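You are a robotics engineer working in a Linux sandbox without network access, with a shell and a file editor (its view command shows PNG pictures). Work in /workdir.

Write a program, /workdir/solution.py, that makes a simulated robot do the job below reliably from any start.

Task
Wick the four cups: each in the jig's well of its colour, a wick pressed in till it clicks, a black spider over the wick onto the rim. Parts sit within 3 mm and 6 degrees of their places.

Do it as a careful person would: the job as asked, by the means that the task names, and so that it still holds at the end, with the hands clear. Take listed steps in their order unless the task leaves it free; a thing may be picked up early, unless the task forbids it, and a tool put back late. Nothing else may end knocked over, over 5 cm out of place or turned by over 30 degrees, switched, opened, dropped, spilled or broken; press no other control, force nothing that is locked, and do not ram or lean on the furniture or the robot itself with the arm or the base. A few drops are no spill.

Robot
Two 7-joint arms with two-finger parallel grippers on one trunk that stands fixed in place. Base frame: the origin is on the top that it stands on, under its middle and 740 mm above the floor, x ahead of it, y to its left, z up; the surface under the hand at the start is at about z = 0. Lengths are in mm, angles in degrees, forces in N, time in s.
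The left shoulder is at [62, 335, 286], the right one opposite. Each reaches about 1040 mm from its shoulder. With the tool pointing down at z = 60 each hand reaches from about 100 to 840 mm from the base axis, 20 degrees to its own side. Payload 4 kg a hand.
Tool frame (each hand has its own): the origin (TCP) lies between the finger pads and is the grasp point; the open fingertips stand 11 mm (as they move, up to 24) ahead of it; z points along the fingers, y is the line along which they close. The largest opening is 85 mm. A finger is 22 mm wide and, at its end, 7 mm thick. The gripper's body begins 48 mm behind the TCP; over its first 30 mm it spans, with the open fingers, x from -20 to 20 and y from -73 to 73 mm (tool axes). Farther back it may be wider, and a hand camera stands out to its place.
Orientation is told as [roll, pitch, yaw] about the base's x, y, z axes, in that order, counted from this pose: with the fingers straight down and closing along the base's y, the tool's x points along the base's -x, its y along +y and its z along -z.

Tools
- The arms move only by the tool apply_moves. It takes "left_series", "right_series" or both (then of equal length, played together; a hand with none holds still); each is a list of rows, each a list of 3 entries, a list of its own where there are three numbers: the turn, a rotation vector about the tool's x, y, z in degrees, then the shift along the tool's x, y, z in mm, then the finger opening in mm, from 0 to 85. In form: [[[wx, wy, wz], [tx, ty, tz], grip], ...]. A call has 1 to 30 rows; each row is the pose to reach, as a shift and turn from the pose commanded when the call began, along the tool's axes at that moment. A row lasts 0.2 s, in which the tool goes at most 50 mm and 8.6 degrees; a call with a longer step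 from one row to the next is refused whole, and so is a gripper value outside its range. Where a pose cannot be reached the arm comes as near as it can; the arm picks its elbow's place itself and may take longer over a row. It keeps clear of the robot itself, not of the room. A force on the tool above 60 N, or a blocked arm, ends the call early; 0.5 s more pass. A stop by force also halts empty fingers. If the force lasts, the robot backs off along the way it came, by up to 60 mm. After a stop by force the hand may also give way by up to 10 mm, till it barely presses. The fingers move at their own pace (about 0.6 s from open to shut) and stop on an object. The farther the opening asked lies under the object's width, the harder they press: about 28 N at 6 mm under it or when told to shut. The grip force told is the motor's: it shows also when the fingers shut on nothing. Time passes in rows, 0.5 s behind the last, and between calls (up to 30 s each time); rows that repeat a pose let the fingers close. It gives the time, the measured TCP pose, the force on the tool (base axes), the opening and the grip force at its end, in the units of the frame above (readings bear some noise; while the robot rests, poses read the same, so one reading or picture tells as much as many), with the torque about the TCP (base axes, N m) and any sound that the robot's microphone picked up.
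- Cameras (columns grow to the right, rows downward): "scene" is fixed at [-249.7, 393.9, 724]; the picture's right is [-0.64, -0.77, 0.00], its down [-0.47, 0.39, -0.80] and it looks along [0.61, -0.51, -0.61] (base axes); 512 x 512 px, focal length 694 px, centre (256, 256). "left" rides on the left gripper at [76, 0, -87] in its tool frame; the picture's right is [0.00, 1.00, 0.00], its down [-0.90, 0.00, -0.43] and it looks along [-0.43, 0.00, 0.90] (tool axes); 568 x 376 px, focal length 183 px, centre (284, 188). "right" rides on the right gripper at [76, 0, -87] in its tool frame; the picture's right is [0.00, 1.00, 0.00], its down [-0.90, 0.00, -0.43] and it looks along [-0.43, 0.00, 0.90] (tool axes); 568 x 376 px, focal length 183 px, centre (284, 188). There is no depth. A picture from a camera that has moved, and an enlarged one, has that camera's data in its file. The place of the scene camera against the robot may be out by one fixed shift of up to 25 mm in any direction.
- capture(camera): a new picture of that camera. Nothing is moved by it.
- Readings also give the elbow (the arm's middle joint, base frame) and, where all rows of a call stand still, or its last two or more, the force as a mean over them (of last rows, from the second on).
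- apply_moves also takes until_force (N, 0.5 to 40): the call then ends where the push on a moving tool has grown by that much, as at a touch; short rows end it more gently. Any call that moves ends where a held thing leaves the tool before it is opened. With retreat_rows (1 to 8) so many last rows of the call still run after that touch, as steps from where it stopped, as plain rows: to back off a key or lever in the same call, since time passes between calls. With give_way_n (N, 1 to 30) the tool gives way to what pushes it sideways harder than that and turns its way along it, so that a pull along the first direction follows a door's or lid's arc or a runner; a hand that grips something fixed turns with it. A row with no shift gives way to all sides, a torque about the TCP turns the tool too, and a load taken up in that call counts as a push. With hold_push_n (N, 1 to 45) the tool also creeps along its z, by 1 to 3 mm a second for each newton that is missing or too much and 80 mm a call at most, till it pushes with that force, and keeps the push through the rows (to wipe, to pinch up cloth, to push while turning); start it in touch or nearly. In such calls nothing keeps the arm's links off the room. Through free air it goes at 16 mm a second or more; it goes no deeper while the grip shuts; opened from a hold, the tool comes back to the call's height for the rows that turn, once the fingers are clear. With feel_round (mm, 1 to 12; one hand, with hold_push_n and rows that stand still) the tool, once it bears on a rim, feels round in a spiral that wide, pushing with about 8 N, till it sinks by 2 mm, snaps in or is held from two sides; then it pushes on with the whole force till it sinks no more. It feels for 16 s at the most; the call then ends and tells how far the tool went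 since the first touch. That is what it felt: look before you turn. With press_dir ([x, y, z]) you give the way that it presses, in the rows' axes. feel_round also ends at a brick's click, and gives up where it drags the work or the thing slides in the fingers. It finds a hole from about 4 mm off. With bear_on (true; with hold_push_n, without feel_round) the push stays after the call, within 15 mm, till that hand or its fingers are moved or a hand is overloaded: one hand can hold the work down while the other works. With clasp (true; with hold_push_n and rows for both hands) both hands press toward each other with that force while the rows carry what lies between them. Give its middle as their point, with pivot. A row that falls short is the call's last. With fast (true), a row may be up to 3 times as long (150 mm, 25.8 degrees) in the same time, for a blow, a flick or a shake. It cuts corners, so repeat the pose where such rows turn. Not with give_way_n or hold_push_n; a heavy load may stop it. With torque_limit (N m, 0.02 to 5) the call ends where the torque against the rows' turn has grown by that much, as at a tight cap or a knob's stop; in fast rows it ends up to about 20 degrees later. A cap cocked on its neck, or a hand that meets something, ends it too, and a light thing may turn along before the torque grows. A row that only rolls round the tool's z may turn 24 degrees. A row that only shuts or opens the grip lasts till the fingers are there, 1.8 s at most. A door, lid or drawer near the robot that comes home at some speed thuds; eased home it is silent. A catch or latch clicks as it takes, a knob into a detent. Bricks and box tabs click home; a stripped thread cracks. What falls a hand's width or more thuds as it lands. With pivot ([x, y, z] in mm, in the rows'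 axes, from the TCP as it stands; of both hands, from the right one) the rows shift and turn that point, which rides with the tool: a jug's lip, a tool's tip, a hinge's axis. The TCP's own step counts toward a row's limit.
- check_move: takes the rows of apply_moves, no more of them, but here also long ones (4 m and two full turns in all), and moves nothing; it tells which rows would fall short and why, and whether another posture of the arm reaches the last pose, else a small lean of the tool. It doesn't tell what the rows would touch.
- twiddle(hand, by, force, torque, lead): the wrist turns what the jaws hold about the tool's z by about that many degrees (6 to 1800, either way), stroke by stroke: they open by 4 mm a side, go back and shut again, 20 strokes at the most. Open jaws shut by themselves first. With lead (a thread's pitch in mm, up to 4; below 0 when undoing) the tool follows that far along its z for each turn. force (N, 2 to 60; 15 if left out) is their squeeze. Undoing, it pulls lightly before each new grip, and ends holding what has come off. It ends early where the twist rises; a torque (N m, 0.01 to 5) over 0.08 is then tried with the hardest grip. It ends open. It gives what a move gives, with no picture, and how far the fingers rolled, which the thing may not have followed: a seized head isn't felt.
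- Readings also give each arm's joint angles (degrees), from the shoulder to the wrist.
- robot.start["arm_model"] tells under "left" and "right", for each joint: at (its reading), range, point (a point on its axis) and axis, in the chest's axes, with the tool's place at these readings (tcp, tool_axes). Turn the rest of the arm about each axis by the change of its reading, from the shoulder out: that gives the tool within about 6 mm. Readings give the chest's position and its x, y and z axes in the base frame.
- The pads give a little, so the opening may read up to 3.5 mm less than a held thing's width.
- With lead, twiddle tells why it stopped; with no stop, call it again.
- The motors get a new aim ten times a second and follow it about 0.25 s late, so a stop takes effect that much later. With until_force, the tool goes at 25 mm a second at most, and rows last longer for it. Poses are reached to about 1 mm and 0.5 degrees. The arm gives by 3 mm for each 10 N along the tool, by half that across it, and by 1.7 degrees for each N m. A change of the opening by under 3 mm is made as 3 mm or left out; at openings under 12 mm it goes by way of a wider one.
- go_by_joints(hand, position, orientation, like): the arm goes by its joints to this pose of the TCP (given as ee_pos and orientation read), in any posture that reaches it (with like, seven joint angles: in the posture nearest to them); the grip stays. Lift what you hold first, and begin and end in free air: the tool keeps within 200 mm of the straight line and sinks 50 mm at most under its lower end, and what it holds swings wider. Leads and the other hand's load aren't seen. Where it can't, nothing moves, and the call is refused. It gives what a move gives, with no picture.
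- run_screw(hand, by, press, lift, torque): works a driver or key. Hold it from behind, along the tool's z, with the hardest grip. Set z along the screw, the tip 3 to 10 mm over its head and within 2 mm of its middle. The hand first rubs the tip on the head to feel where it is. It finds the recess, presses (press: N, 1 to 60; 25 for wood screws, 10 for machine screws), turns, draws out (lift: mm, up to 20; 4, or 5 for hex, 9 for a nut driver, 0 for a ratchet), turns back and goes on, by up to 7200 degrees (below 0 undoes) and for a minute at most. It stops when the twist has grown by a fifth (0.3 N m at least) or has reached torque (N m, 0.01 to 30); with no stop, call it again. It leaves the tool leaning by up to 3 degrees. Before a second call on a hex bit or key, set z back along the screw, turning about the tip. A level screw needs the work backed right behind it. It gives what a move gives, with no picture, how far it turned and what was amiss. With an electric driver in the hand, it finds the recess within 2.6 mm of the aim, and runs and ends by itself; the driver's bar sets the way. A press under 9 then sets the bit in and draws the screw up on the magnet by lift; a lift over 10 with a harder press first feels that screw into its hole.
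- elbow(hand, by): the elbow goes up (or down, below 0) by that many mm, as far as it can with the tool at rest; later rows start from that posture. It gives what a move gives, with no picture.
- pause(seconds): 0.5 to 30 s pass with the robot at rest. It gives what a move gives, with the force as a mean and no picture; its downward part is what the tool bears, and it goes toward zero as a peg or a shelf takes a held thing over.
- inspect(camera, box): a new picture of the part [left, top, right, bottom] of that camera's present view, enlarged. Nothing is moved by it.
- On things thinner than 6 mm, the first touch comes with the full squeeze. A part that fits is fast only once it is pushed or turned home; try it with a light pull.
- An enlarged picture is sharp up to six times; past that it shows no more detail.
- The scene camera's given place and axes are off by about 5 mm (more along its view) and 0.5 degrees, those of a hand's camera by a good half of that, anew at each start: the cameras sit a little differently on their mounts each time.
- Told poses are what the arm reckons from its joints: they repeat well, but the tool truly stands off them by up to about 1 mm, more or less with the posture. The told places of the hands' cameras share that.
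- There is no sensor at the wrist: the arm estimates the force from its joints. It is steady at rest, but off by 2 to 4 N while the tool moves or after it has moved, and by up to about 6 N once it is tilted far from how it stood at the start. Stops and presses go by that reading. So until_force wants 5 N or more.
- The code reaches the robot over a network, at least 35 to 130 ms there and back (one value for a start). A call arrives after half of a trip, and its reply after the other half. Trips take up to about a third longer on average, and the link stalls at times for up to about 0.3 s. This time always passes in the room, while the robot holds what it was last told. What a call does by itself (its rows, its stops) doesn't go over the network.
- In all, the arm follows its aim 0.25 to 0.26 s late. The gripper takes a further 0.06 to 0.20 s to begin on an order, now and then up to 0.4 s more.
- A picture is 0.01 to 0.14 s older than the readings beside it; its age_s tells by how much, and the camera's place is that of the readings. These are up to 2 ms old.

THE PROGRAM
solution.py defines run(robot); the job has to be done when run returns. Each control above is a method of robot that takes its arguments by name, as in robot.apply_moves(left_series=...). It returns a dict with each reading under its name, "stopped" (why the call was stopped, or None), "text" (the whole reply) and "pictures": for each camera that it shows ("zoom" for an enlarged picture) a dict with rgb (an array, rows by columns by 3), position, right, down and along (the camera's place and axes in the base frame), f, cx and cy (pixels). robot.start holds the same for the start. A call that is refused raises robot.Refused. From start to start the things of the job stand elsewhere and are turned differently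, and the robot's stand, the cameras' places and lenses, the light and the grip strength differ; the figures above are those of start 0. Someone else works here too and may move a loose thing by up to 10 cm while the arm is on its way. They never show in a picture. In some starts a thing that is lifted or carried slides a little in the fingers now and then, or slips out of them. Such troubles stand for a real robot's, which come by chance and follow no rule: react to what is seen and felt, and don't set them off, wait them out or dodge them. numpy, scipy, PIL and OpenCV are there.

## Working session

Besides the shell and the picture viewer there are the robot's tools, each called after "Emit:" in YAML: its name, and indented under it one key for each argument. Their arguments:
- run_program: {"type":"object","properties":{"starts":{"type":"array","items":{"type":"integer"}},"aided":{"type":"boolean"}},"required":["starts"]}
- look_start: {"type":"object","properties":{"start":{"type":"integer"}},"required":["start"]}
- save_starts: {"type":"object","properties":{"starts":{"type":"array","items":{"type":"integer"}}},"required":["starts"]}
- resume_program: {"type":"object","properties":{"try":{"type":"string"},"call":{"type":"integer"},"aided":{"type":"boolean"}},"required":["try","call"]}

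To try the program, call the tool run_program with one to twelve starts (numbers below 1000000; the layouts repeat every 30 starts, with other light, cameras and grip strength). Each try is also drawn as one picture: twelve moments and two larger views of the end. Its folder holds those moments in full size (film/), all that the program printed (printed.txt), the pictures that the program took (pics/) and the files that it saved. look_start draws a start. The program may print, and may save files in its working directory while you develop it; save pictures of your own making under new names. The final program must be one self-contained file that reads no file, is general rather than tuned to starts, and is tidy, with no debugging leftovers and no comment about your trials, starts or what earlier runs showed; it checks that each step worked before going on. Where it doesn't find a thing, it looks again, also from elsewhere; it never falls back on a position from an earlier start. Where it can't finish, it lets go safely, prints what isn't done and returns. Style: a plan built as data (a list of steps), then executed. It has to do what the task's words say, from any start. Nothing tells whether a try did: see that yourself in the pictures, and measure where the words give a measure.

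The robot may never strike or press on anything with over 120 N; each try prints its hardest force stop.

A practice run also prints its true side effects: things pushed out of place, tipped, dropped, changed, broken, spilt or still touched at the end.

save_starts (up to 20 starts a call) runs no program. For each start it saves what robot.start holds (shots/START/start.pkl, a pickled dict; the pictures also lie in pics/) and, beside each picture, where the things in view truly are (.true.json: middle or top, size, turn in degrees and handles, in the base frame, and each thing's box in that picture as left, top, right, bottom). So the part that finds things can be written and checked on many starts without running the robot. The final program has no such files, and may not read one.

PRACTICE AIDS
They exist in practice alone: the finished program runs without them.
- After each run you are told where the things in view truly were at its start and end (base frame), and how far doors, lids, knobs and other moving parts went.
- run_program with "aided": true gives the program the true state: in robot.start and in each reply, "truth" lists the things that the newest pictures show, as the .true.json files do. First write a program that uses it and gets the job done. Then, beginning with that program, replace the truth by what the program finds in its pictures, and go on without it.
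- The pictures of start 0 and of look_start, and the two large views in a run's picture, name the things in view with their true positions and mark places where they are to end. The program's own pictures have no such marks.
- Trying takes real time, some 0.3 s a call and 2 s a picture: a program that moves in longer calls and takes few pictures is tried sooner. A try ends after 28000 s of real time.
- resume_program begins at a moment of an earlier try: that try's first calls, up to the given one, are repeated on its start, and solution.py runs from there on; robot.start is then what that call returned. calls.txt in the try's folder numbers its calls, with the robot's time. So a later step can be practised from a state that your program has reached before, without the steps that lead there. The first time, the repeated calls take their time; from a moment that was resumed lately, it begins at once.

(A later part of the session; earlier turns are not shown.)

```bash
cd /workdir && ls dev dev/src && wc -l dev/src/*.py && cat dev/src/10_head.py dev/src/20_motion.py
```

```text
dev:
a.png
aided.py
base.py
build.sh
debug.py
drop.py
found_cup.pkl
found_spider.pkl
found_wick.pkl
h1.py
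h2.py
h3.py
h4.py
layouts.py
m.png
mont.py
mounts.pkl
mv.py
old_motion.py
plan.png
plan.py
rec.py
replay.py
restore.py
scenes.png
snap.py
src
src_v1
t1.py
t2.py
t3.py
t4.py
t5.py
t6.py
t7.py
t8.py
t9.py
t_drop.py
t_views.py
tab.py
util.py
v.py

dev/src:
10_head.py
20_motion.py
30_vision.py
35_things.py
40_job.py
  128 dev/src/10_head.py
  233 dev/src/20_motion.py
  410 dev/src/30_vision.py
  270 dev/src/35_things.py
  536 dev/src/40_job.py
 1577 total
"""Wick four candle cups: cups into their wells, wicks clicked in, spiders onto the rims.

Lengths are in mm, angles in degrees, forces in N; places are in the robot's base frame.
A tool attitude is told as a heading (the way its camera side faces) and a tilt (about the
line along which the fingers close, the camera side going down).
"""
from dataclasses import dataclass, field
from itertools import permutations, product

import cv2
import numpy as np
from scipy import ndimage, optimize
from scipy.spatial.transform import Rotation

# The jig, in its own frame: x along the row of wells, y away from the labels.
JIG_HALF = (162.0, 52.0)
JIG_TOP = 32.0
WELL_X = (-117.0, -39.0, 39.0, 117.0)
WELL_Y = 8.0
WELL_FLOOR = 14.0
LABEL_Y = -38.0
LABEL_HALF = (22.0, 9.0)

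# The parts; heights count from a part's foot.
BOARD_TOP = 8.0
BOARD_HALVES = ((90.0, 90.0), (110.0, 100.0))
CUP_RADIUS, CUP_HEIGHT = 26.0, 60.0
WICK_RADIUS, WICK_HEIGHT = 10.0, 92.0
SPIDER_RADIUS, SPIDER_HEIGHT = 30.0, 25.0
RIM = WELL_FLOOR + CUP_HEIGHT
WICK_SEAT = 19.0
SPIDER_SEAT = RIM - 7.0

# The leaflet leans back on its stand.
LEAFLET_HALF, LEAFLET_TOP, LEAFLET_LEAN = 210.0, 265.0, 0.5

# How far the hands may go beyond the boards, ahead and to the sides; there may be walls farther out.
MARGIN_AHEAD, MARGIN_ASIDE = 255.0, 215.0

# The robot.
UPPER_ARM, FOREARM, WRIST = 420.8, 314.5, 309.5
SHOULDER = {"left": np.array([62.0, 335.0, 286.0]), "right": np.array([62.0, -335.0, 286.0])}
FINGERS_DOWN = np.diag([-1.0, 1.0, -1.0])
UP = np.array([0.0, 0.0, 1.0])

# Heights: of a parked hand, of empty fingers on their way, and of a carried part's foot.
HIGH, FREE_AIR, CARRY_HEIGHT = 330.0, 130.0, 30.0


class Setback(Exception):
    """A step did not work out; it may be tried anew."""


def wrap(angle, period=360.0):
    return (angle + period / 2) % period - period / 2


def along(angle):
    """Level unit vector(s) of a heading."""
    angle = np.radians(angle)
    return np.stack([np.cos(angle), np.sin(angle), np.zeros_like(angle)], -1)


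def bearing(vector):
    return float(np.degrees(np.arctan2(vector[1], vector[0])))


def turn(rotvec):
    return Rotation.from_rotvec(rotvec, degrees=True).as_matrix()


def spin(angle):
    return turn([0.0, 0.0, angle])


def attitude(heading, tilt=0.0):
    return spin(heading - 180.0) @ turn([0.0, -tilt, 0.0]) @ FINGERS_DOWN


def angle_between(a, b):
    """Of two unit vectors."""
    return float(np.degrees(np.arccos(np.clip(a @ b, -1.0, 1.0))))


def apart(a, b):
    """Level distance between two places."""
    return float(np.hypot(a[0] - b[0], a[1] - b[1]))


@dataclass
class Pose:
    """A place and axes (the columns of R)."""
    p: np.ndarray
    R: np.ndarray = field(default_factory=lambda: np.eye(3))

    def __matmul__(self, other):
        return Pose(self.p + self.R @ other.p, self.R @ other.R)

    def inverse(self):
        return Pose(-self.R.T @ self.p, self.R.T)

    def points(self, local):
        return np.asarray(local, float) @ self.R.T + self.p

    def shifted(self, by):
        return Pose(self.p + by, self.R)

    def at_height(self, z):
        return Pose(np.array([self.p[0], self.p[1], z]), self.R)

    def offset_to(self, other):
        """Turn and shift, along this pose's axes, that lead to the other pose."""
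        return (Rotation.from_matrix(self.R.T @ other.R).as_rotvec(degrees=True),
                self.R.T @ (other.p - self.p))

    @property
    def yaw(self):
        return bearing(self.R[:, 0])

    @property
    def lean(self):
        return angle_between(self.R[:, 2], UP)


def upright(x, y, z, yaw=0.0):
    return Pose(np.array([x, y, z], float), spin(yaw))


# ---------------------------------------------------------------- reach and clearance

def fingertip(opening):
    """How far the fingertips stand ahead of the TCP."""
    return min(24.0, np.sqrt(57.15 ** 2 - (opening / 2 - 4.9) ** 2) - 32.0)


def to_wrist(side, pose):
    return pose.p - WRIST * pose.R[:, 2] - SHOULDER[side]


def least_height(side, pose):
    """How high the tool has to be for the wrist to keep its distance from the shoulder."""
    x, y, z = to_wrist(side, pose)
    lack = 264.0 ** 2 - x ** 2 - y ** 2
    return pose.p[2] - z + np.sqrt(lack) if lack > 0 else -np.inf


def strain(side, pose):
    """How awkward a pose is for an arm with its elbow up; infinite if it is out of reach."""
    span = to_wrist(side, pose)
    reach, radius = np.linalg.norm(span), np.hypot(span[0], span[1])
    if np.hypot(radius, max(span[2], 0.0)) < 258.0 or reach > 715.0:
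        return np.inf
    ahead = span / reach
    across = np.cross(UP, ahead)
    across /= np.linalg.norm(across)
    part = (reach ** 2 + UPPER_ARM ** 2 - FOREARM ** 2) / (2 * reach)
    elbow = part * ahead + np.sqrt(UPPER_ARM ** 2 - part ** 2) * np.cross(ahead, across)
    hinge = np.cross((span - elbow) / FOREARM, pose.R[:, 2])
    bend = np.degrees(np.arctan2(np.linalg.norm(hinge), (span - elbow) @ pose.R[:, 2] / FOREARM))
    twist = np.degrees(np.arctan2(np.linalg.norm(np.cross(across, hinge)), across @ hinge))
    roll = np.degrees(np.arctan2(hinge @ pose.R[:, 0], -hinge @ pose.R[:, 1]))
    if not 12.0 < bend < 110.0 or twist > 100.0 or abs(roll) > 135.0:
        return np.inf
    excesses = (270.0 - reach, 0.2 * (200.0 - radius), 22.0 - bend, bend - 100.0)
    return sum(max(0.0, excess) for excess in excesses) + (twist / 30.0) ** 2 + (roll / 50.0) ** 2


def block(x, y, z, step=8.0):
    """Points that fill a box given by its three ranges."""
    axes = [np.linspace(lo, hi, int(np.ceil((hi - lo) / step)) + 1) for lo, hi in (x, y, z)]
    return np.stack(np.meshgrid(*axes), -1).reshape(-1, 3)


def disc(radius):
    return cv2.getStructuringElement(cv2.MORPH_ELLIPSE, (2 * int(radius) + 1,) * 2)


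def hand_points(opening):
    """Points in the tool frame that outline the fingers, the gripper, its camera and the wrist."""
    tip, inner = fingertip(opening), opening / 2
    finger = np.vstack([block((-11, 11), (inner, inner + 7), (tip - 8, tip)),
                        block((-8, 8), (inner + 7, inner + 14), (tip - 38, tip - 10)),
                        block((-14, 14), (inner + 10, inner + 31), (tip - 70, tip - 45), 10)])
    return np.vstack([finger, finger * [1, -1, 1],
                      block((-20, 20), (-62, 62), (-78, -48), 14),
                      block((58, 94), (-16, 16), (-105, -69), 12),
                      block((-45, 85), (-48, 48), (-190, -130), 33),
                      block((-40, 40), (-40, 40), (-350, -230), 40)])


class Room:
    """A map of how high things stand on the table, drawn from convex solids and the floors of hollows."""
    CELL, CORNER, SIZE = 2.0, np.array([-200.0, -1000.0]), np.array([600, 1000])

    def __init__(self, solids, hollows=()):
        self.maps = {0: np.zeros(self.SIZE[::-1], np.float32)}
        for solid in sorted(solids, key=lambda solid: solid[:, 2].max()) + list(hollows):
            cv2.fillConvexPoly(self.maps[0], cv2.convexHull(self.cells(solid)), float(solid[:, 2].max()))

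    def cells(self, points):
        return np.clip(np.rint((points[..., :2] - self.CORNER) / self.CELL), 0, self.SIZE - 1).astype(np.int32)

    def ground(self, points, margin=0):
        """The height of the highest thing within a margin of each point; for a margin below 0, of the lowest."""
        if margin not in self.maps:
            spread = cv2.dilate if margin > 0 else cv2.erode
            self.maps[margin] = spread(self.maps[0], disc(abs(margin) / self.CELL))
        cells = self.cells(points)
        return self.maps[margin][cells[..., 1], cells[..., 0]]

    def rise(self, points, margin, level=0.0):
        """How far the points must go up to clear, by a margin, all that stands above a level."""
        ground = self.ground(points, margin)
        return float(np.max(np.where(ground > level, ground + margin, -np.inf) - points[:, 2]))


# ---------------------------------------------------------------- moving

def subdivide(path, step, angle_step=7.5):
    """Poses along path(0..1), close enough together to be rows of a move."""
    for count in range(1, 400):
        poses = [path(k / count) for k in range(count + 1)]
        steps = [a.offset_to(b) for a, b in zip(poses, poses[1:])]
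        if all(np.linalg.norm(w) <= angle_step and np.linalg.norm(t) <= step for w, t in steps):
            break
    return poses[1:]


def line(start, end, step=40.0):
    w, _ = start.offset_to(end)
    return subdivide(lambda s: Pose(start.p + s * (end.p - start.p), start.R @ turn(s * w)), step)


class Arm:
    """One arm: its readings, the pose it was last told, and its ways of moving."""

    def __init__(self, robot, side):
        self.robot, self.side = robot, side
        self.heard = []
        self.note(robot.start)
        self.aim = self.pose
        self.opening = 85.0
        self.holds = None
        self.camera = Camera(self)

    def note(self, reply):
        def read(name):
            return np.array(reply[f"{self.side}_{name}"], float)
        R = Rotation.from_euler("xyz", read("orientation"), degrees=True).as_matrix()
        self.pose = Pose(read("ee_pos"), R @ FINGERS_DOWN)
        self.force, self.joints, self.elbow = read("force"), read("joint angles"), read("elbow")
        self.width = float(read("width"))
        self.stopped = reply["stopped"]
        if reply.get("heard"):
            self.heard.append(str(reply["heard"]))

    def follow(self, poses, **options):
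        """Pass through the poses; tells whether the last one was reached."""
        for first in range(0, len(poses), 30):
            part = poses[first:first + 30]
            rows = [[w.tolist(), t.tolist(), self.opening]
                    for w, t in (self.aim.offset_to(pose) for pose in part)]
            reply = self.robot.apply_moves(**{f"{self.side}_series": rows}, **options)
            self.note(reply)
            self.aim = part[-1]
            fell_short = any("out of reach" in key for key in reply)
            if self.stopped or fell_short:
                self.aim = self.pose
                return False
        return True

    def pass_through(self, poses):
        if not self.follow(poses):
            raise Setback(f"the {self.side} hand: {self.stopped or 'out of reach'}")

    def go(self, pose, step=35.0):
        """Go straight to a pose through free air."""
        if max(np.linalg.norm(part) for part in self.aim.offset_to(pose)) > 0.05:
            self.pass_through(line(self.aim, pose, step))

    def rest(self):
        self.note(self.robot.pause(seconds=0.5))

    def settle(self, pose):
        """Go to a pose and take out the error that the readings show."""
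        self.go(pose, step=20.0)
        for _ in range(2):
            self.rest()
            error = pose.p - self.pose.p
            if np.linalg.norm(error) < 0.4:
                break
            self.go(self.aim.shifted(error))

    def feel(self, shift, force=7.0):
        """Move slowly by a shift until the hand meets something; tells whether it ended early."""
        return not self.follow(line(self.aim, self.aim.shifted(shift), 5.0), until_force=force)

    def grip(self, opening):
        self.opening = float(opening)
        self.follow([self.aim])

    def outward(self, place):
        return bearing(np.asarray(place) - SHOULDER[self.side])

    def polar(self, pose):
        """The wrist's distance and bearing from the shoulder, and the tool's height and attitude."""
        span = to_wrist(self.side, pose)
        heading = bearing(pose.R[:, 1]) + 90.0
        tilt = np.degrees(np.arctan2(-pose.R[2, 0], -pose.R[2, 2]))
        return np.array([np.hypot(span[0], span[1]), bearing(span), pose.p[2],
                         wrap(heading - bearing(span)), tilt])

    def arc(self, start, end, step=35.0):
        """A way round the shoulder on which the wrist never rolls through its limit."""
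        a, b = self.polar(start), self.polar(end)
        roll = self.joints[6] * (1.0 if self.side == "left" else -1.0)
        if abs(a[3]) > 120.0 and abs(roll) > 100.0 and a[3] * roll > 0:
            a[3] -= 360.0 * np.sign(a[3])

        def plain(q):
            R = attitude(q[1] + q[3], q[4])
            return Pose(SHOULDER[self.side] + q[0] * along(q[1]) + WRIST * R[:, 2], R).at_height(q[2])
        rests = [plain(a).offset_to(start), plain(b).offset_to(end)]

        def path(s):
            w, t = ((1 - s) * u + s * v for u, v in zip(*rests))
            return plain(a + s * (b - a)) @ Pose(t, turn(w))
        return subdivide(path, step)

    def manages(self, start, end):
        """Whether the way from one pose to another lies within reach."""
        way = self.arc(start.shifted(UP * 50.0), end.shifted(UP * 50.0), 60.0)
        return all(strain(self.side, pose.at_height(max(pose.p[2], least_height(self.side, pose)))) < np.inf
                   for pose in way)

    def travel(self, goal, room):
        """Go to a pose over whatever stands in the way; a held part is carried slowly and low."""
        points, floor, step = hand_points(self.opening), FREE_AIR, 35.0
        if self.holds:
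            points, floor, step = np.vstack([points, self.holds.corners]), CARRY_HEIGHT, 16.0

        def height(pose):
            placed = pose.points(points)
            rise = max(room.rise(placed, 12), floor - placed[:, 2].min())
            return max(pose.p[2] + rise, least_height(self.side, pose), min(self.aim.p[2], goal.p[2]))
        way = [self.aim] + self.arc(self.aim, goal, step)
        needed = np.array([height(pose) for pose in way])
        needed[[0, -1]] = np.maximum(needed[[0, -1]], [self.aim.p[2], goal.p[2]])
        rows_apart = np.abs(np.subtract.outer(np.arange(len(way)), np.arange(len(way))))
        heights = np.max(needed - 0.8 * step * np.maximum(rows_apart - 1, 0), axis=1)
        way = [pose.at_height(z) for pose, z in zip(way, heights)]
        self.go(way[0], step)
        self.pass_through(way[1:])
        self.keep_elbow_up()
        self.go(goal, step)

    def keep_elbow_up(self):
        aside = np.cross(along(bearing(to_wrist(self.side, self.pose))), self.elbow - SHOULDER[self.side])[2]
        if abs(aside) > 110.0:
            self.note(self.robot.elbow(hand=self.side, by=120.0))
            self.aim = self.pose
```

```bash
cd /workdir && cat dev/src/30_vision.py
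```

```text
# ---------------------------------------------------------------- shapes

def ring(radius, z, x=0.0, y=0.0):
    """A closed level circle."""
    return radius * along(np.linspace(0.0, 360.0, 41)) + [x, y, z]


def rectangle(half, z, x=0.0, y=0.0):
    corners = np.array([[1, 1, 0], [-1, 1, 0], [-1, -1, 0], [1, -1, 0], [1, 1, 0]])
    return corners * [half[0], half[1], 0.0] + [x, y, z]


def lathe(*profile):
    """The corners of a convex round body with the given (radius, z) profile."""
    return np.vstack([ring(radius, z)[:-1] for radius, z in profile])


def box(x, y, z):
    return np.array([[a, b, c] for a in x for b in y for c in z], float)


def dots(curve, spacing):
    """Evenly spaced points of a curve, and its direction at each."""
    length = np.append(0.0, np.cumsum(np.linalg.norm(np.diff(curve, axis=0), axis=1)))
    count = max(2, int(length[-1] / spacing))
    at = (np.arange(count) + 0.5) * length[-1] / count
    piece = np.searchsorted(length, at) - 1
    direction = (curve[piece + 1] - curve[piece]) / np.diff(length)[piece, None]
    return curve[piece] + direction * (at - length[piece])[:, None], direction


def any_edge(step):
    return np.linalg.norm(step, axis=-1)


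def dark_inside(step):
    return step[..., 0]


def bright_inside(step):
    return -step[..., 0]


def colour_edge(step):
    return np.linalg.norm(step * [0.55, 1.0, 1.0], axis=-1)


@dataclass
class Shape:
    """Convex solids whose joint silhouette shows, and closed curves that show from above.

    contrast tells how much a step of colour, from inside to outside, looks like its edge.
    """
    solids: list
    marks: list
    contrast: callable
    spacing: float

    def placed(self, pose):
        return [pose.points(solid) for solid in self.solids]


def gripper_solids(opening):
    """Convex solids in the tool frame that cover what the hand's camera sees of the gripper."""
    tip, inner = fingertip(opening), opening / 2
    knuckle = box((-16, 16), (inner - 1, inner + 25), (tip - 43, tip - 60))
    finger = [box((-12, 12), (inner - 0.5, inner + 9), (tip + 1, tip - 43)),
              np.vstack([box((-9, 9), (inner + 5, inner + 15), (tip - 8,)),
                         box((-15, 15), (inner + 5, inner + 28), (tip - 45,))]),
              np.vstack([knuckle, box((-21, 21), (5, 50), (-85, -100))]),
              np.vstack([knuckle, box((-15, 15), (50, 75), (-65, -100))])]
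    return finger + [solid * [1, -1, 1] for solid in finger] + [box((-38, 38), (-45, 45), (-66, -130))]


# ---------------------------------------------------------------- pictures

TO_SHADE_AND_HUE = np.array([[1 / 3, 1 / 3, 1 / 3], [0.71, -0.71, 0.0], [0.41, 0.41, -0.82]], np.float32)


class View:
    """A picture with its camera and the solids that block its sight.

    Colours are logarithms (shade and two hue axes), so that shadow and colour cast only add to them.
    """

    def __init__(self, picture, mount, blinds=()):
        axes = np.column_stack([picture[name] for name in ("right", "down", "along")])
        self.told = Pose(np.array(picture["position"], float), axes)
        self.eye = self.told @ mount
        self.f, self.middle = float(picture["f"]), np.array([picture["cx"], picture["cy"]], float)
        rgb = np.asarray(picture["rgb"], np.float32)
        self.size = np.array(rgb.shape[1::-1])
        rgb = rgb * (190.0 / max(float(np.percentile(rgb, 80)), 4.0))
        grain = float(np.median(np.abs(rgb - cv2.GaussianBlur(rgb, (0, 0), 1.5))))
        self.blur = float(np.clip(0.5 + 0.13 * grain, 0.7, 2.2))
        self.colour = np.log(cv2.GaussianBlur(rgb, (0, 0), self.blur) + 25.0) @ TO_SHADE_AND_HUE.T
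        self.faint = 0.04 + 0.006 * grain
        self.open = np.ones(rgb.shape[:2], np.uint8)
        for solid in blinds:
            if self.depth(solid).max() > 10.0:
                hull = cv2.convexHull(np.clip(self.project(solid), -2e4, 2e4).astype(np.int32))
                cv2.fillConvexPoly(self.open, hull, 0)

    def depth(self, points):
        return (points - self.eye.p) @ self.eye.R[:, 2]

    def project(self, points):
        local = (points - self.eye.p) @ self.eye.R
        return self.middle + self.f * local[..., :2] / np.maximum(local[..., 2:], 5.0)

    def scale(self, points):
        """Pixels to the millimetre."""
        return self.f / np.maximum(self.depth(points), 5.0)

    def read(self, pixels, image=None):
        grid = np.clip(pixels - 0.5, -9.0, 9e3).astype(np.float32).reshape(len(pixels), -1, 2)
        values = cv2.remap(self.colour if image is None else image, grid, None, cv2.INTER_LINEAR,
                           borderMode=cv2.BORDER_REPLICATE)
        return values.reshape(pixels.shape[:-1] + values.shape[2:])

    def shows(self, pixels):
        inside = np.all((pixels > 3.0) & (pixels < self.size - 3.0), axis=-1)
        column, row = np.moveaxis(np.clip(pixels, 0, self.size - 1).astype(int), -1, 0)
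        return inside & (self.open[row, column] > 0)

    def colour_at(self, points):
        """The middle colour at those of the points that show, or None."""
        pixels = self.project(points)
        seen = self.shows(pixels)
        return np.median(self.read(pixels[seen]), axis=0) if seen.sum() >= 3 else None

    def outline(self, shape, pose):
        """The shape's edge points that show (in its own frame), their normals in the picture,
        and the share of its outline that they make up."""
        hulls = [solid[cv2.convexHull(self.project(pose.points(solid)).astype(np.float32),
                                      returnPoints=False)[:, 0]] for solid in shape.solids]
        above = pose.inverse().points(self.eye.p)[2]
        curves = ([np.vstack([hull, hull[:1]]) for hull in hulls]
                  + [mark for mark in shape.marks if above > mark[0, 2]])
        polygons = [self.project(pose.points(curve)) for curve in curves]
        found, whole = [], 0
        for index, (curve, polygon) in enumerate(zip(curves, polygons)):
            points, direction = dots(curve, shape.spacing)
            pixels = self.project(pose.points(points))
            tangent = self.project(pose.points(points + 0.1 * direction)) - pixels
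            sense = np.sign(cv2.contourArea(polygon.astype(np.float32), oriented=True))
            normals = sense * tangent[:, ::-1] * [1, -1] / (np.linalg.norm(tangent, axis=1)[:, None] + 1e-9)
            free = np.ones(len(points), bool)
            for other in range(len(hulls)):
                if index < len(hulls) and other != index:
                    free &= ~enclosed(pixels + 2.0 * normals, polygons[other])
            whole += free.sum()
            free &= self.shows(pixels) & self.shows(pixels + 3.0 * normals)
            found.append(np.hstack([points, normals])[free])
        found = np.vstack(found)
        return found[:, :3], found[:, 3:], len(found) / max(whole, 1)

    def edges(self, points, normals, reach, contrast, keep=5):
        """The likeliest edges across each outline point: their offsets in pixels, and weights."""
        half = int(np.ceil(reach * np.median(self.scale(points)))) + 3
        offsets = np.arange(-half, half + 1.0)
        probes = self.project(points)[:, None] + offsets[:, None] * normals[:, None]
        profile = self.read(probes)
        strength = contrast(profile[:, 2:] - profile[:, :-2]) * (0.6 + 0.6 * self.blur)
        before, here, after = strength[:, :-2], strength[:, 1:-1], strength[:, 2:]
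        peak = (here > before) & (here >= after) & (here > 0) & self.shows(probes[:, 2:-2])
        place = offsets[2:-2] + 0.5 * (before - after) / np.minimum(before - 2 * here + after, -1e-6)
        weight = peak * here ** 2 / (here ** 2 + self.faint ** 2)
        best = np.argsort(-weight, axis=1)[:, :keep]
        return np.take_along_axis(place * peak, best, 1), np.take_along_axis(weight, best, 1)


class Camera:
    """The camera on a hand."""

    def __init__(self, arm):
        self.arm = arm
        self.mount = Pose(np.zeros(3))
        self.whole = View(self.picture(), self.mount)
        self.place = arm.pose.inverse() @ self.whole.told

    def picture(self, box=None):
        robot, side = self.arm.robot, self.arm.side
        if box is None:
            return robot.capture(camera=side)["pictures"][side]
        return robot.inspect(camera=side, box=box)["pictures"]["zoom"]

    def look(self, points=None, blinds=()):
        """A view, enlarged on the points if there are any; a dim one is the mean of several pictures."""
        self.arm.rest()
        box = None
        if points is not None:
            self.whole.eye = self.arm.pose @ self.place @ self.mount
            pixels = self.whole.project(points)
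            low = np.clip(pixels.min(0) - 8.0, 0.0, self.whole.size - 60.0)
            high = np.clip(pixels.max(0) + 8.0, low + 40.0, self.whole.size)
            box = [int(value) for value in (*low, *high)]
        pictures = [self.picture(box)]
        if np.percentile(pictures[0]["rgb"], 80) < 60:
            pictures += [self.picture(box) for _ in range(3)]
        mean = dict(pictures[0], rgb=np.mean([picture["rgb"] for picture in pictures], axis=0))
        gripper = [self.arm.pose.points(solid) for solid in gripper_solids(self.arm.width)]
        return View(mean, self.mount, gripper + list(blinds))


def enclosed(points, polygon):
    """Which points lie in a closed convex polygon."""
    side, to = np.diff(polygon, axis=0), points[:, None] - polygon[:-1]
    cross = side[:, 0] * to[..., 1] - side[:, 1] * to[..., 0]
    return np.all(cross >= 0, axis=1) | np.all(cross <= 0, axis=1)


# ---------------------------------------------------------------- fitting a shape to pictures

@dataclass
class Sighting:
    """A fitted pose, the share of its visible outline that lies on edges, the share that is
    visible, and for each view the matched points, normals, pixels and weights."""
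    pose: Pose
    support: float = 0.0
    seen: float = 0.0
    matches: list = field(default_factory=list)


def freedom(x=0.0, y=0.0, z=0.0, roll=0.0, pitch=0.0, yaw=0.0):
    """How far a pose may be off, along and about the axes of a frame."""
    return np.array([x, y, z, roll, pitch, yaw], float)


def nudged(pose, frame, change):
    """The pose shifted along, and turned about, the axes of a frame."""
    return frame @ Pose(change[:3], turn(change[3:])) @ frame.inverse() @ pose


def consensus(slopes, offsets, weights, blur, drift, spread, rng):
    """The change, in units of the prior's spread, that lays most outline points on an edge."""
    def agreement(changes, width):
        miss = offsets - (changes @ slopes.T)[..., None]
        return miss, weights * np.exp(-0.5 * (miss / (width * blur[:, None])) ** 2)

    def merit(changes, width):
        return (agreement(changes, width)[1].max(-1).mean(-1)
                - 0.004 * np.sum((changes + drift) ** 2, axis=1))
    changes = rng.uniform(-1.0, 1.0, (600 if spread > 0.5 else 60, len(drift))) * 1.6 * spread
    changes[0] = 0.0
    width = max(1.0, 0.25 * spread * np.median(np.linalg.norm(slopes, axis=1) / blur))
    changes = changes[np.argsort(-merit(changes, width))[:12]]
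    for width in np.geomspace(width, 1.0, 8):
        miss, fit = agreement(changes, width)
        fit = fit / (fit.sum(-1, keepdims=True) + 0.15) / (width * blur[:, None]) ** 2 / 4.0
        normal = np.einsum("sn,ni,nj->sij", fit.sum(-1), slopes, slopes) + np.eye(len(drift))
        pull = (fit * miss).sum(-1) @ slopes - changes - drift
        changes = changes + np.linalg.solve(normal, pull[..., None])[..., 0]
    best = changes[np.argmax(merit(changes, 1.0))]
    return best, agreement(best[None], 1.0)[1][0]


def fit(shape, guess, views, leeway, frame=None):
    """Lay a shape's outline on the edges in the views, starting from a guess with that leeway."""
    frame = frame or Pose(guess.p)
    axes = np.diag(leeway)[leeway > 0]
    drift, rng = np.zeros(len(axes)), np.random.default_rng(0)
    sighting = Sighting(guess)
    for spread in (1.0, 0.3, 0.1):
        pose, rows, shares = sighting.pose, [], []
        for view in views:
            points, normals, share = view.outline(shape, pose)
            shares.append(share)
            if len(points) < 12:
                continue
            pixels, scale = view.project(pose.points(points)), view.scale(pose.points(points))
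            moved = [nudged(guess, frame, drift @ axes + 0.05 * axis).points(points) for axis in axes]
            slopes = 20.0 * np.sum((view.project(np.array(moved)) - pixels) * normals, axis=-1).T
            reach = 1.0 + 1.8 * spread * np.percentile(np.linalg.norm(slopes, axis=1) / scale, 80)
            offsets, weights = view.edges(pose.points(points), normals, reach, shape.contrast)
            blur = np.hypot(0.55 + 0.2 * view.blur, 0.25 * scale)
            rows.append((slopes, offsets, weights, blur, (view, points, normals, pixels)))
        if not rows:
            return Sighting(guess)
        change, agreed = consensus(*(np.concatenate([row[k] for row in rows]) for k in range(4)),
                                   drift, spread, rng)
        drift = drift + change
        sighting = Sighting(nudged(guess, frame, drift @ axes), float(agreed.max(1).mean()), max(shares))
    for (_, offsets, _, _, (view, points, normals, pixels)), part in zip(
            rows, np.split(agreed, np.cumsum([len(row[0]) for row in rows]))):
        chosen = np.take_along_axis(offsets, part.argmax(1)[:, None], 1)
        sighting.matches.append((view, points, normals, pixels + chosen * normals, part.max(1)))
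    return sighting


def likely_places(view, curves, level, centre, radius, pixel, yaws, count):
    """Where level curves lie best on a view's edges, for a thing standing at that level."""
    steps = np.arange(-radius, radius + pixel, pixel)
    x, y = np.meshgrid(centre[0] + steps, centre[1] + steps)
    ground = np.stack([x, y, np.full_like(x, level + np.vstack(curves)[:, 2].mean())], -1)
    pixels = view.project(ground)
    shown = view.shows(pixels) & (view.depth(ground) > 30.0)
    if not shown.any():
        return []
    shrink = pixel * float(np.median(view.scale(ground[shown])))
    top = view.read(pixels, cv2.GaussianBlur(view.colour, (0, 0), max(0.3, 0.5 * shrink)))
    gx, gy = (cv2.Sobel(top, -1, a, 1 - a) / 4.0 for a in (1, 0))
    power = (np.sum(gx ** 2 + gy ** 2, -1) + view.faint ** 2) / (cv2.erode(shown.astype(np.uint8), None) + 1e-9)
    fields = [(np.sum(gx ** 2 - gy ** 2, -1) / power).astype(np.float32),
              (np.sum(2 * gx * gy, -1) / power).astype(np.float32)]
    points, direction = (np.vstack(part) for part in zip(*(dots(curve, pixel) for curve in curves)))
    half = int(np.linalg.norm(points[:, :2], axis=1).max() / pixel) + 2
    best, best_yaw = np.zeros(x.shape, np.float32), np.zeros(x.shape)
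    for yaw in yaws:
        column, row = np.rint(points @ spin(yaw).T / pixel + half).astype(int).T[:2]
        across = 2 * (np.arctan2(direction[:, 1], direction[:, 0]) + np.radians(yaw + 90.0))
        score = np.zeros_like(best)
        for edge_field, wave in zip(fields, (np.cos(across), np.sin(across))):
            kernel = np.zeros((2 * half + 1,) * 2, np.float32)
            np.add.at(kernel, (row, column), wave / len(points))
            score += cv2.filter2D(edge_field, -1, kernel, borderType=cv2.BORDER_CONSTANT)
        best_yaw[score > best] = yaw
        best = np.maximum(best, score)
    rows, columns = np.nonzero((best == ndimage.maximum_filter(best, 7)) & (best > 0.12))
    order = np.argsort(-best[rows, columns])[:count]
    return [upright(x[r, c], y[r, c], level, best_yaw[r, c]) for r, c in zip(rows[order], columns[order])]


def relief(view, radius, sign):
    """How much brighter (sign 1) or darker (sign -1) each pixel is than what lies within a radius of it."""
    return cv2.morphologyEx(sign * view.colour[..., 0], cv2.MORPH_TOPHAT, disc(radius))


def pale_line(view, scale):
    return relief(view, 4.5 * scale, 1.0) / 0.15


def dark_bar(view, scale):
    return relief(view, 13.0 * scale, -1.0) / 0.55


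def painted_rim(view, scale):
    change = cv2.morphologyEx(view.colour[..., 1:], cv2.MORPH_GRADIENT, np.ones((3, 3), np.uint8))
    return np.maximum(pale_line(view, scale), np.linalg.norm(change, axis=-1) / 0.12)


@dataclass
class Skeleton:
    """Points of a thing that stand out in a filtered picture (core), points beside it that do not (halo),
    and points that it can rest on (feet)."""
    likeness: callable
    core: np.ndarray
    halo: np.ndarray
    feet: np.ndarray


def likely_poses(skeleton, views, centre, radius, room):
    """Poses around a place, the likeliest first, in which a thing rests on something and matches all views."""
    rng, middle, images = np.random.default_rng(0), skeleton.core.mean(0), []
    for view in views:
        image = np.where(view.open > 0, np.minimum(skeleton.likeness(view, view.scale(centre)), 1.0), 0.3)
        image[[0, -1]] = image[:, [0, -1]] = 0.3
        images.append(cv2.GaussianBlur(image.astype(np.float32), (0, 0), 0.8))

    def likeness(points):
        pixels = [np.clip(view.project(points), 0, view.size - 1).astype(int) for view in views]
        return np.mean([image[at[..., 1], at[..., 0]] for image, at in zip(images, pixels)], axis=0)

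    def merit(R, p):
        core, halo, feet = ((points - middle) @ R.transpose(0, 2, 1) + p[:, None]
                            for points in (skeleton.core, skeleton.halo, skeleton.feet))
        sunk = np.max(room.ground(feet, -2) - feet[..., 2], axis=1)
        afloat = np.min(feet[..., 2] - room.ground(feet, 4), axis=1)
        return (likeness(core).mean(1) - 0.6 * likeness(halo).sum(1) / max(1, len(skeleton.halo))
                - 0.03 * np.maximum(np.maximum(sunk, afloat) - 3.0, 0.0) - (R[:, 2, 2] < -0.7))
    spots = rng.uniform([*centre[:2] - radius, 0.0], [*centre[:2] + radius, 115.0], (1000000, 3))
    spots = spots[np.argsort(-likeness(spots))[:int(55 * radius)]].repeat(20, axis=0)
    R = Rotation.from_quat(rng.normal(size=(len(spots), 4))).as_matrix()
    p = spots - np.einsum("nij,nj->ni", R, rng.choice(skeleton.core, len(R)) - middle)
    merits = np.concatenate([merit(*batch) for batch in zip(np.array_split(R, 10), np.array_split(p, 10))])
    for keep, spread in ((2000, 2.0), (800, 1.5), (300, 1.0), (100, 0.5)):
        order = np.argsort(-merits)
        _, firsts = np.unique(np.rint(np.c_[p / 10.0, 1.5 * R[:, :, 2]][order]), axis=0, return_index=True)
        best = order[np.sort(firsts)[:keep]]
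        R, p, merits = R[best], p[best], merits[best]
        for _ in range(24000 // keep):
            step = spread * rng.normal(size=(2, len(R), 3)) * rng.random((2, len(R), 1))
            new_R, new_p = turn(5.0 * step[0]) @ R, p + 2.5 * step[1]
            new_merits = merit(new_R, new_p)
            better = new_merits > merits
            R[better], p[better], merits[better] = new_R[better], new_p[better], new_merits[better]
    return [Pose(p[k] - R[k] @ middle, R[k]) for k in np.argsort(-merits)]


def true_mount(sightings):
    """How a camera sits on its mount, and where the jig stands, from several sightings of the jig."""
    matches = [match for sighting in sightings for match in sighting.matches]
    rough = sightings[-1].pose

    def unpack(q):
        return (Pose(3.0 * q[:3], turn(0.4 * q[3:6])),
                upright(*(rough.p[:2] + 10.0 * q[6:8]), 0.0, rough.yaw + 2.0 * q[8]))

    def misses(q):
        mount, jig = unpack(q)
        parts = [q]
        for view, points, normals, pixels, weights in matches:
            view.eye = view.told @ mount
            miss = np.sum((view.project(jig.points(points)) - pixels) * normals, axis=1)
            parts.append(weights * miss / view.scale(jig.points(points)))
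        return np.concatenate(parts)
    solution = optimize.least_squares(misses, np.zeros(9), loss="soft_l1")
    return *unpack(solution.x), float(np.sqrt(np.mean(solution.fun[9:] ** 2)))
```

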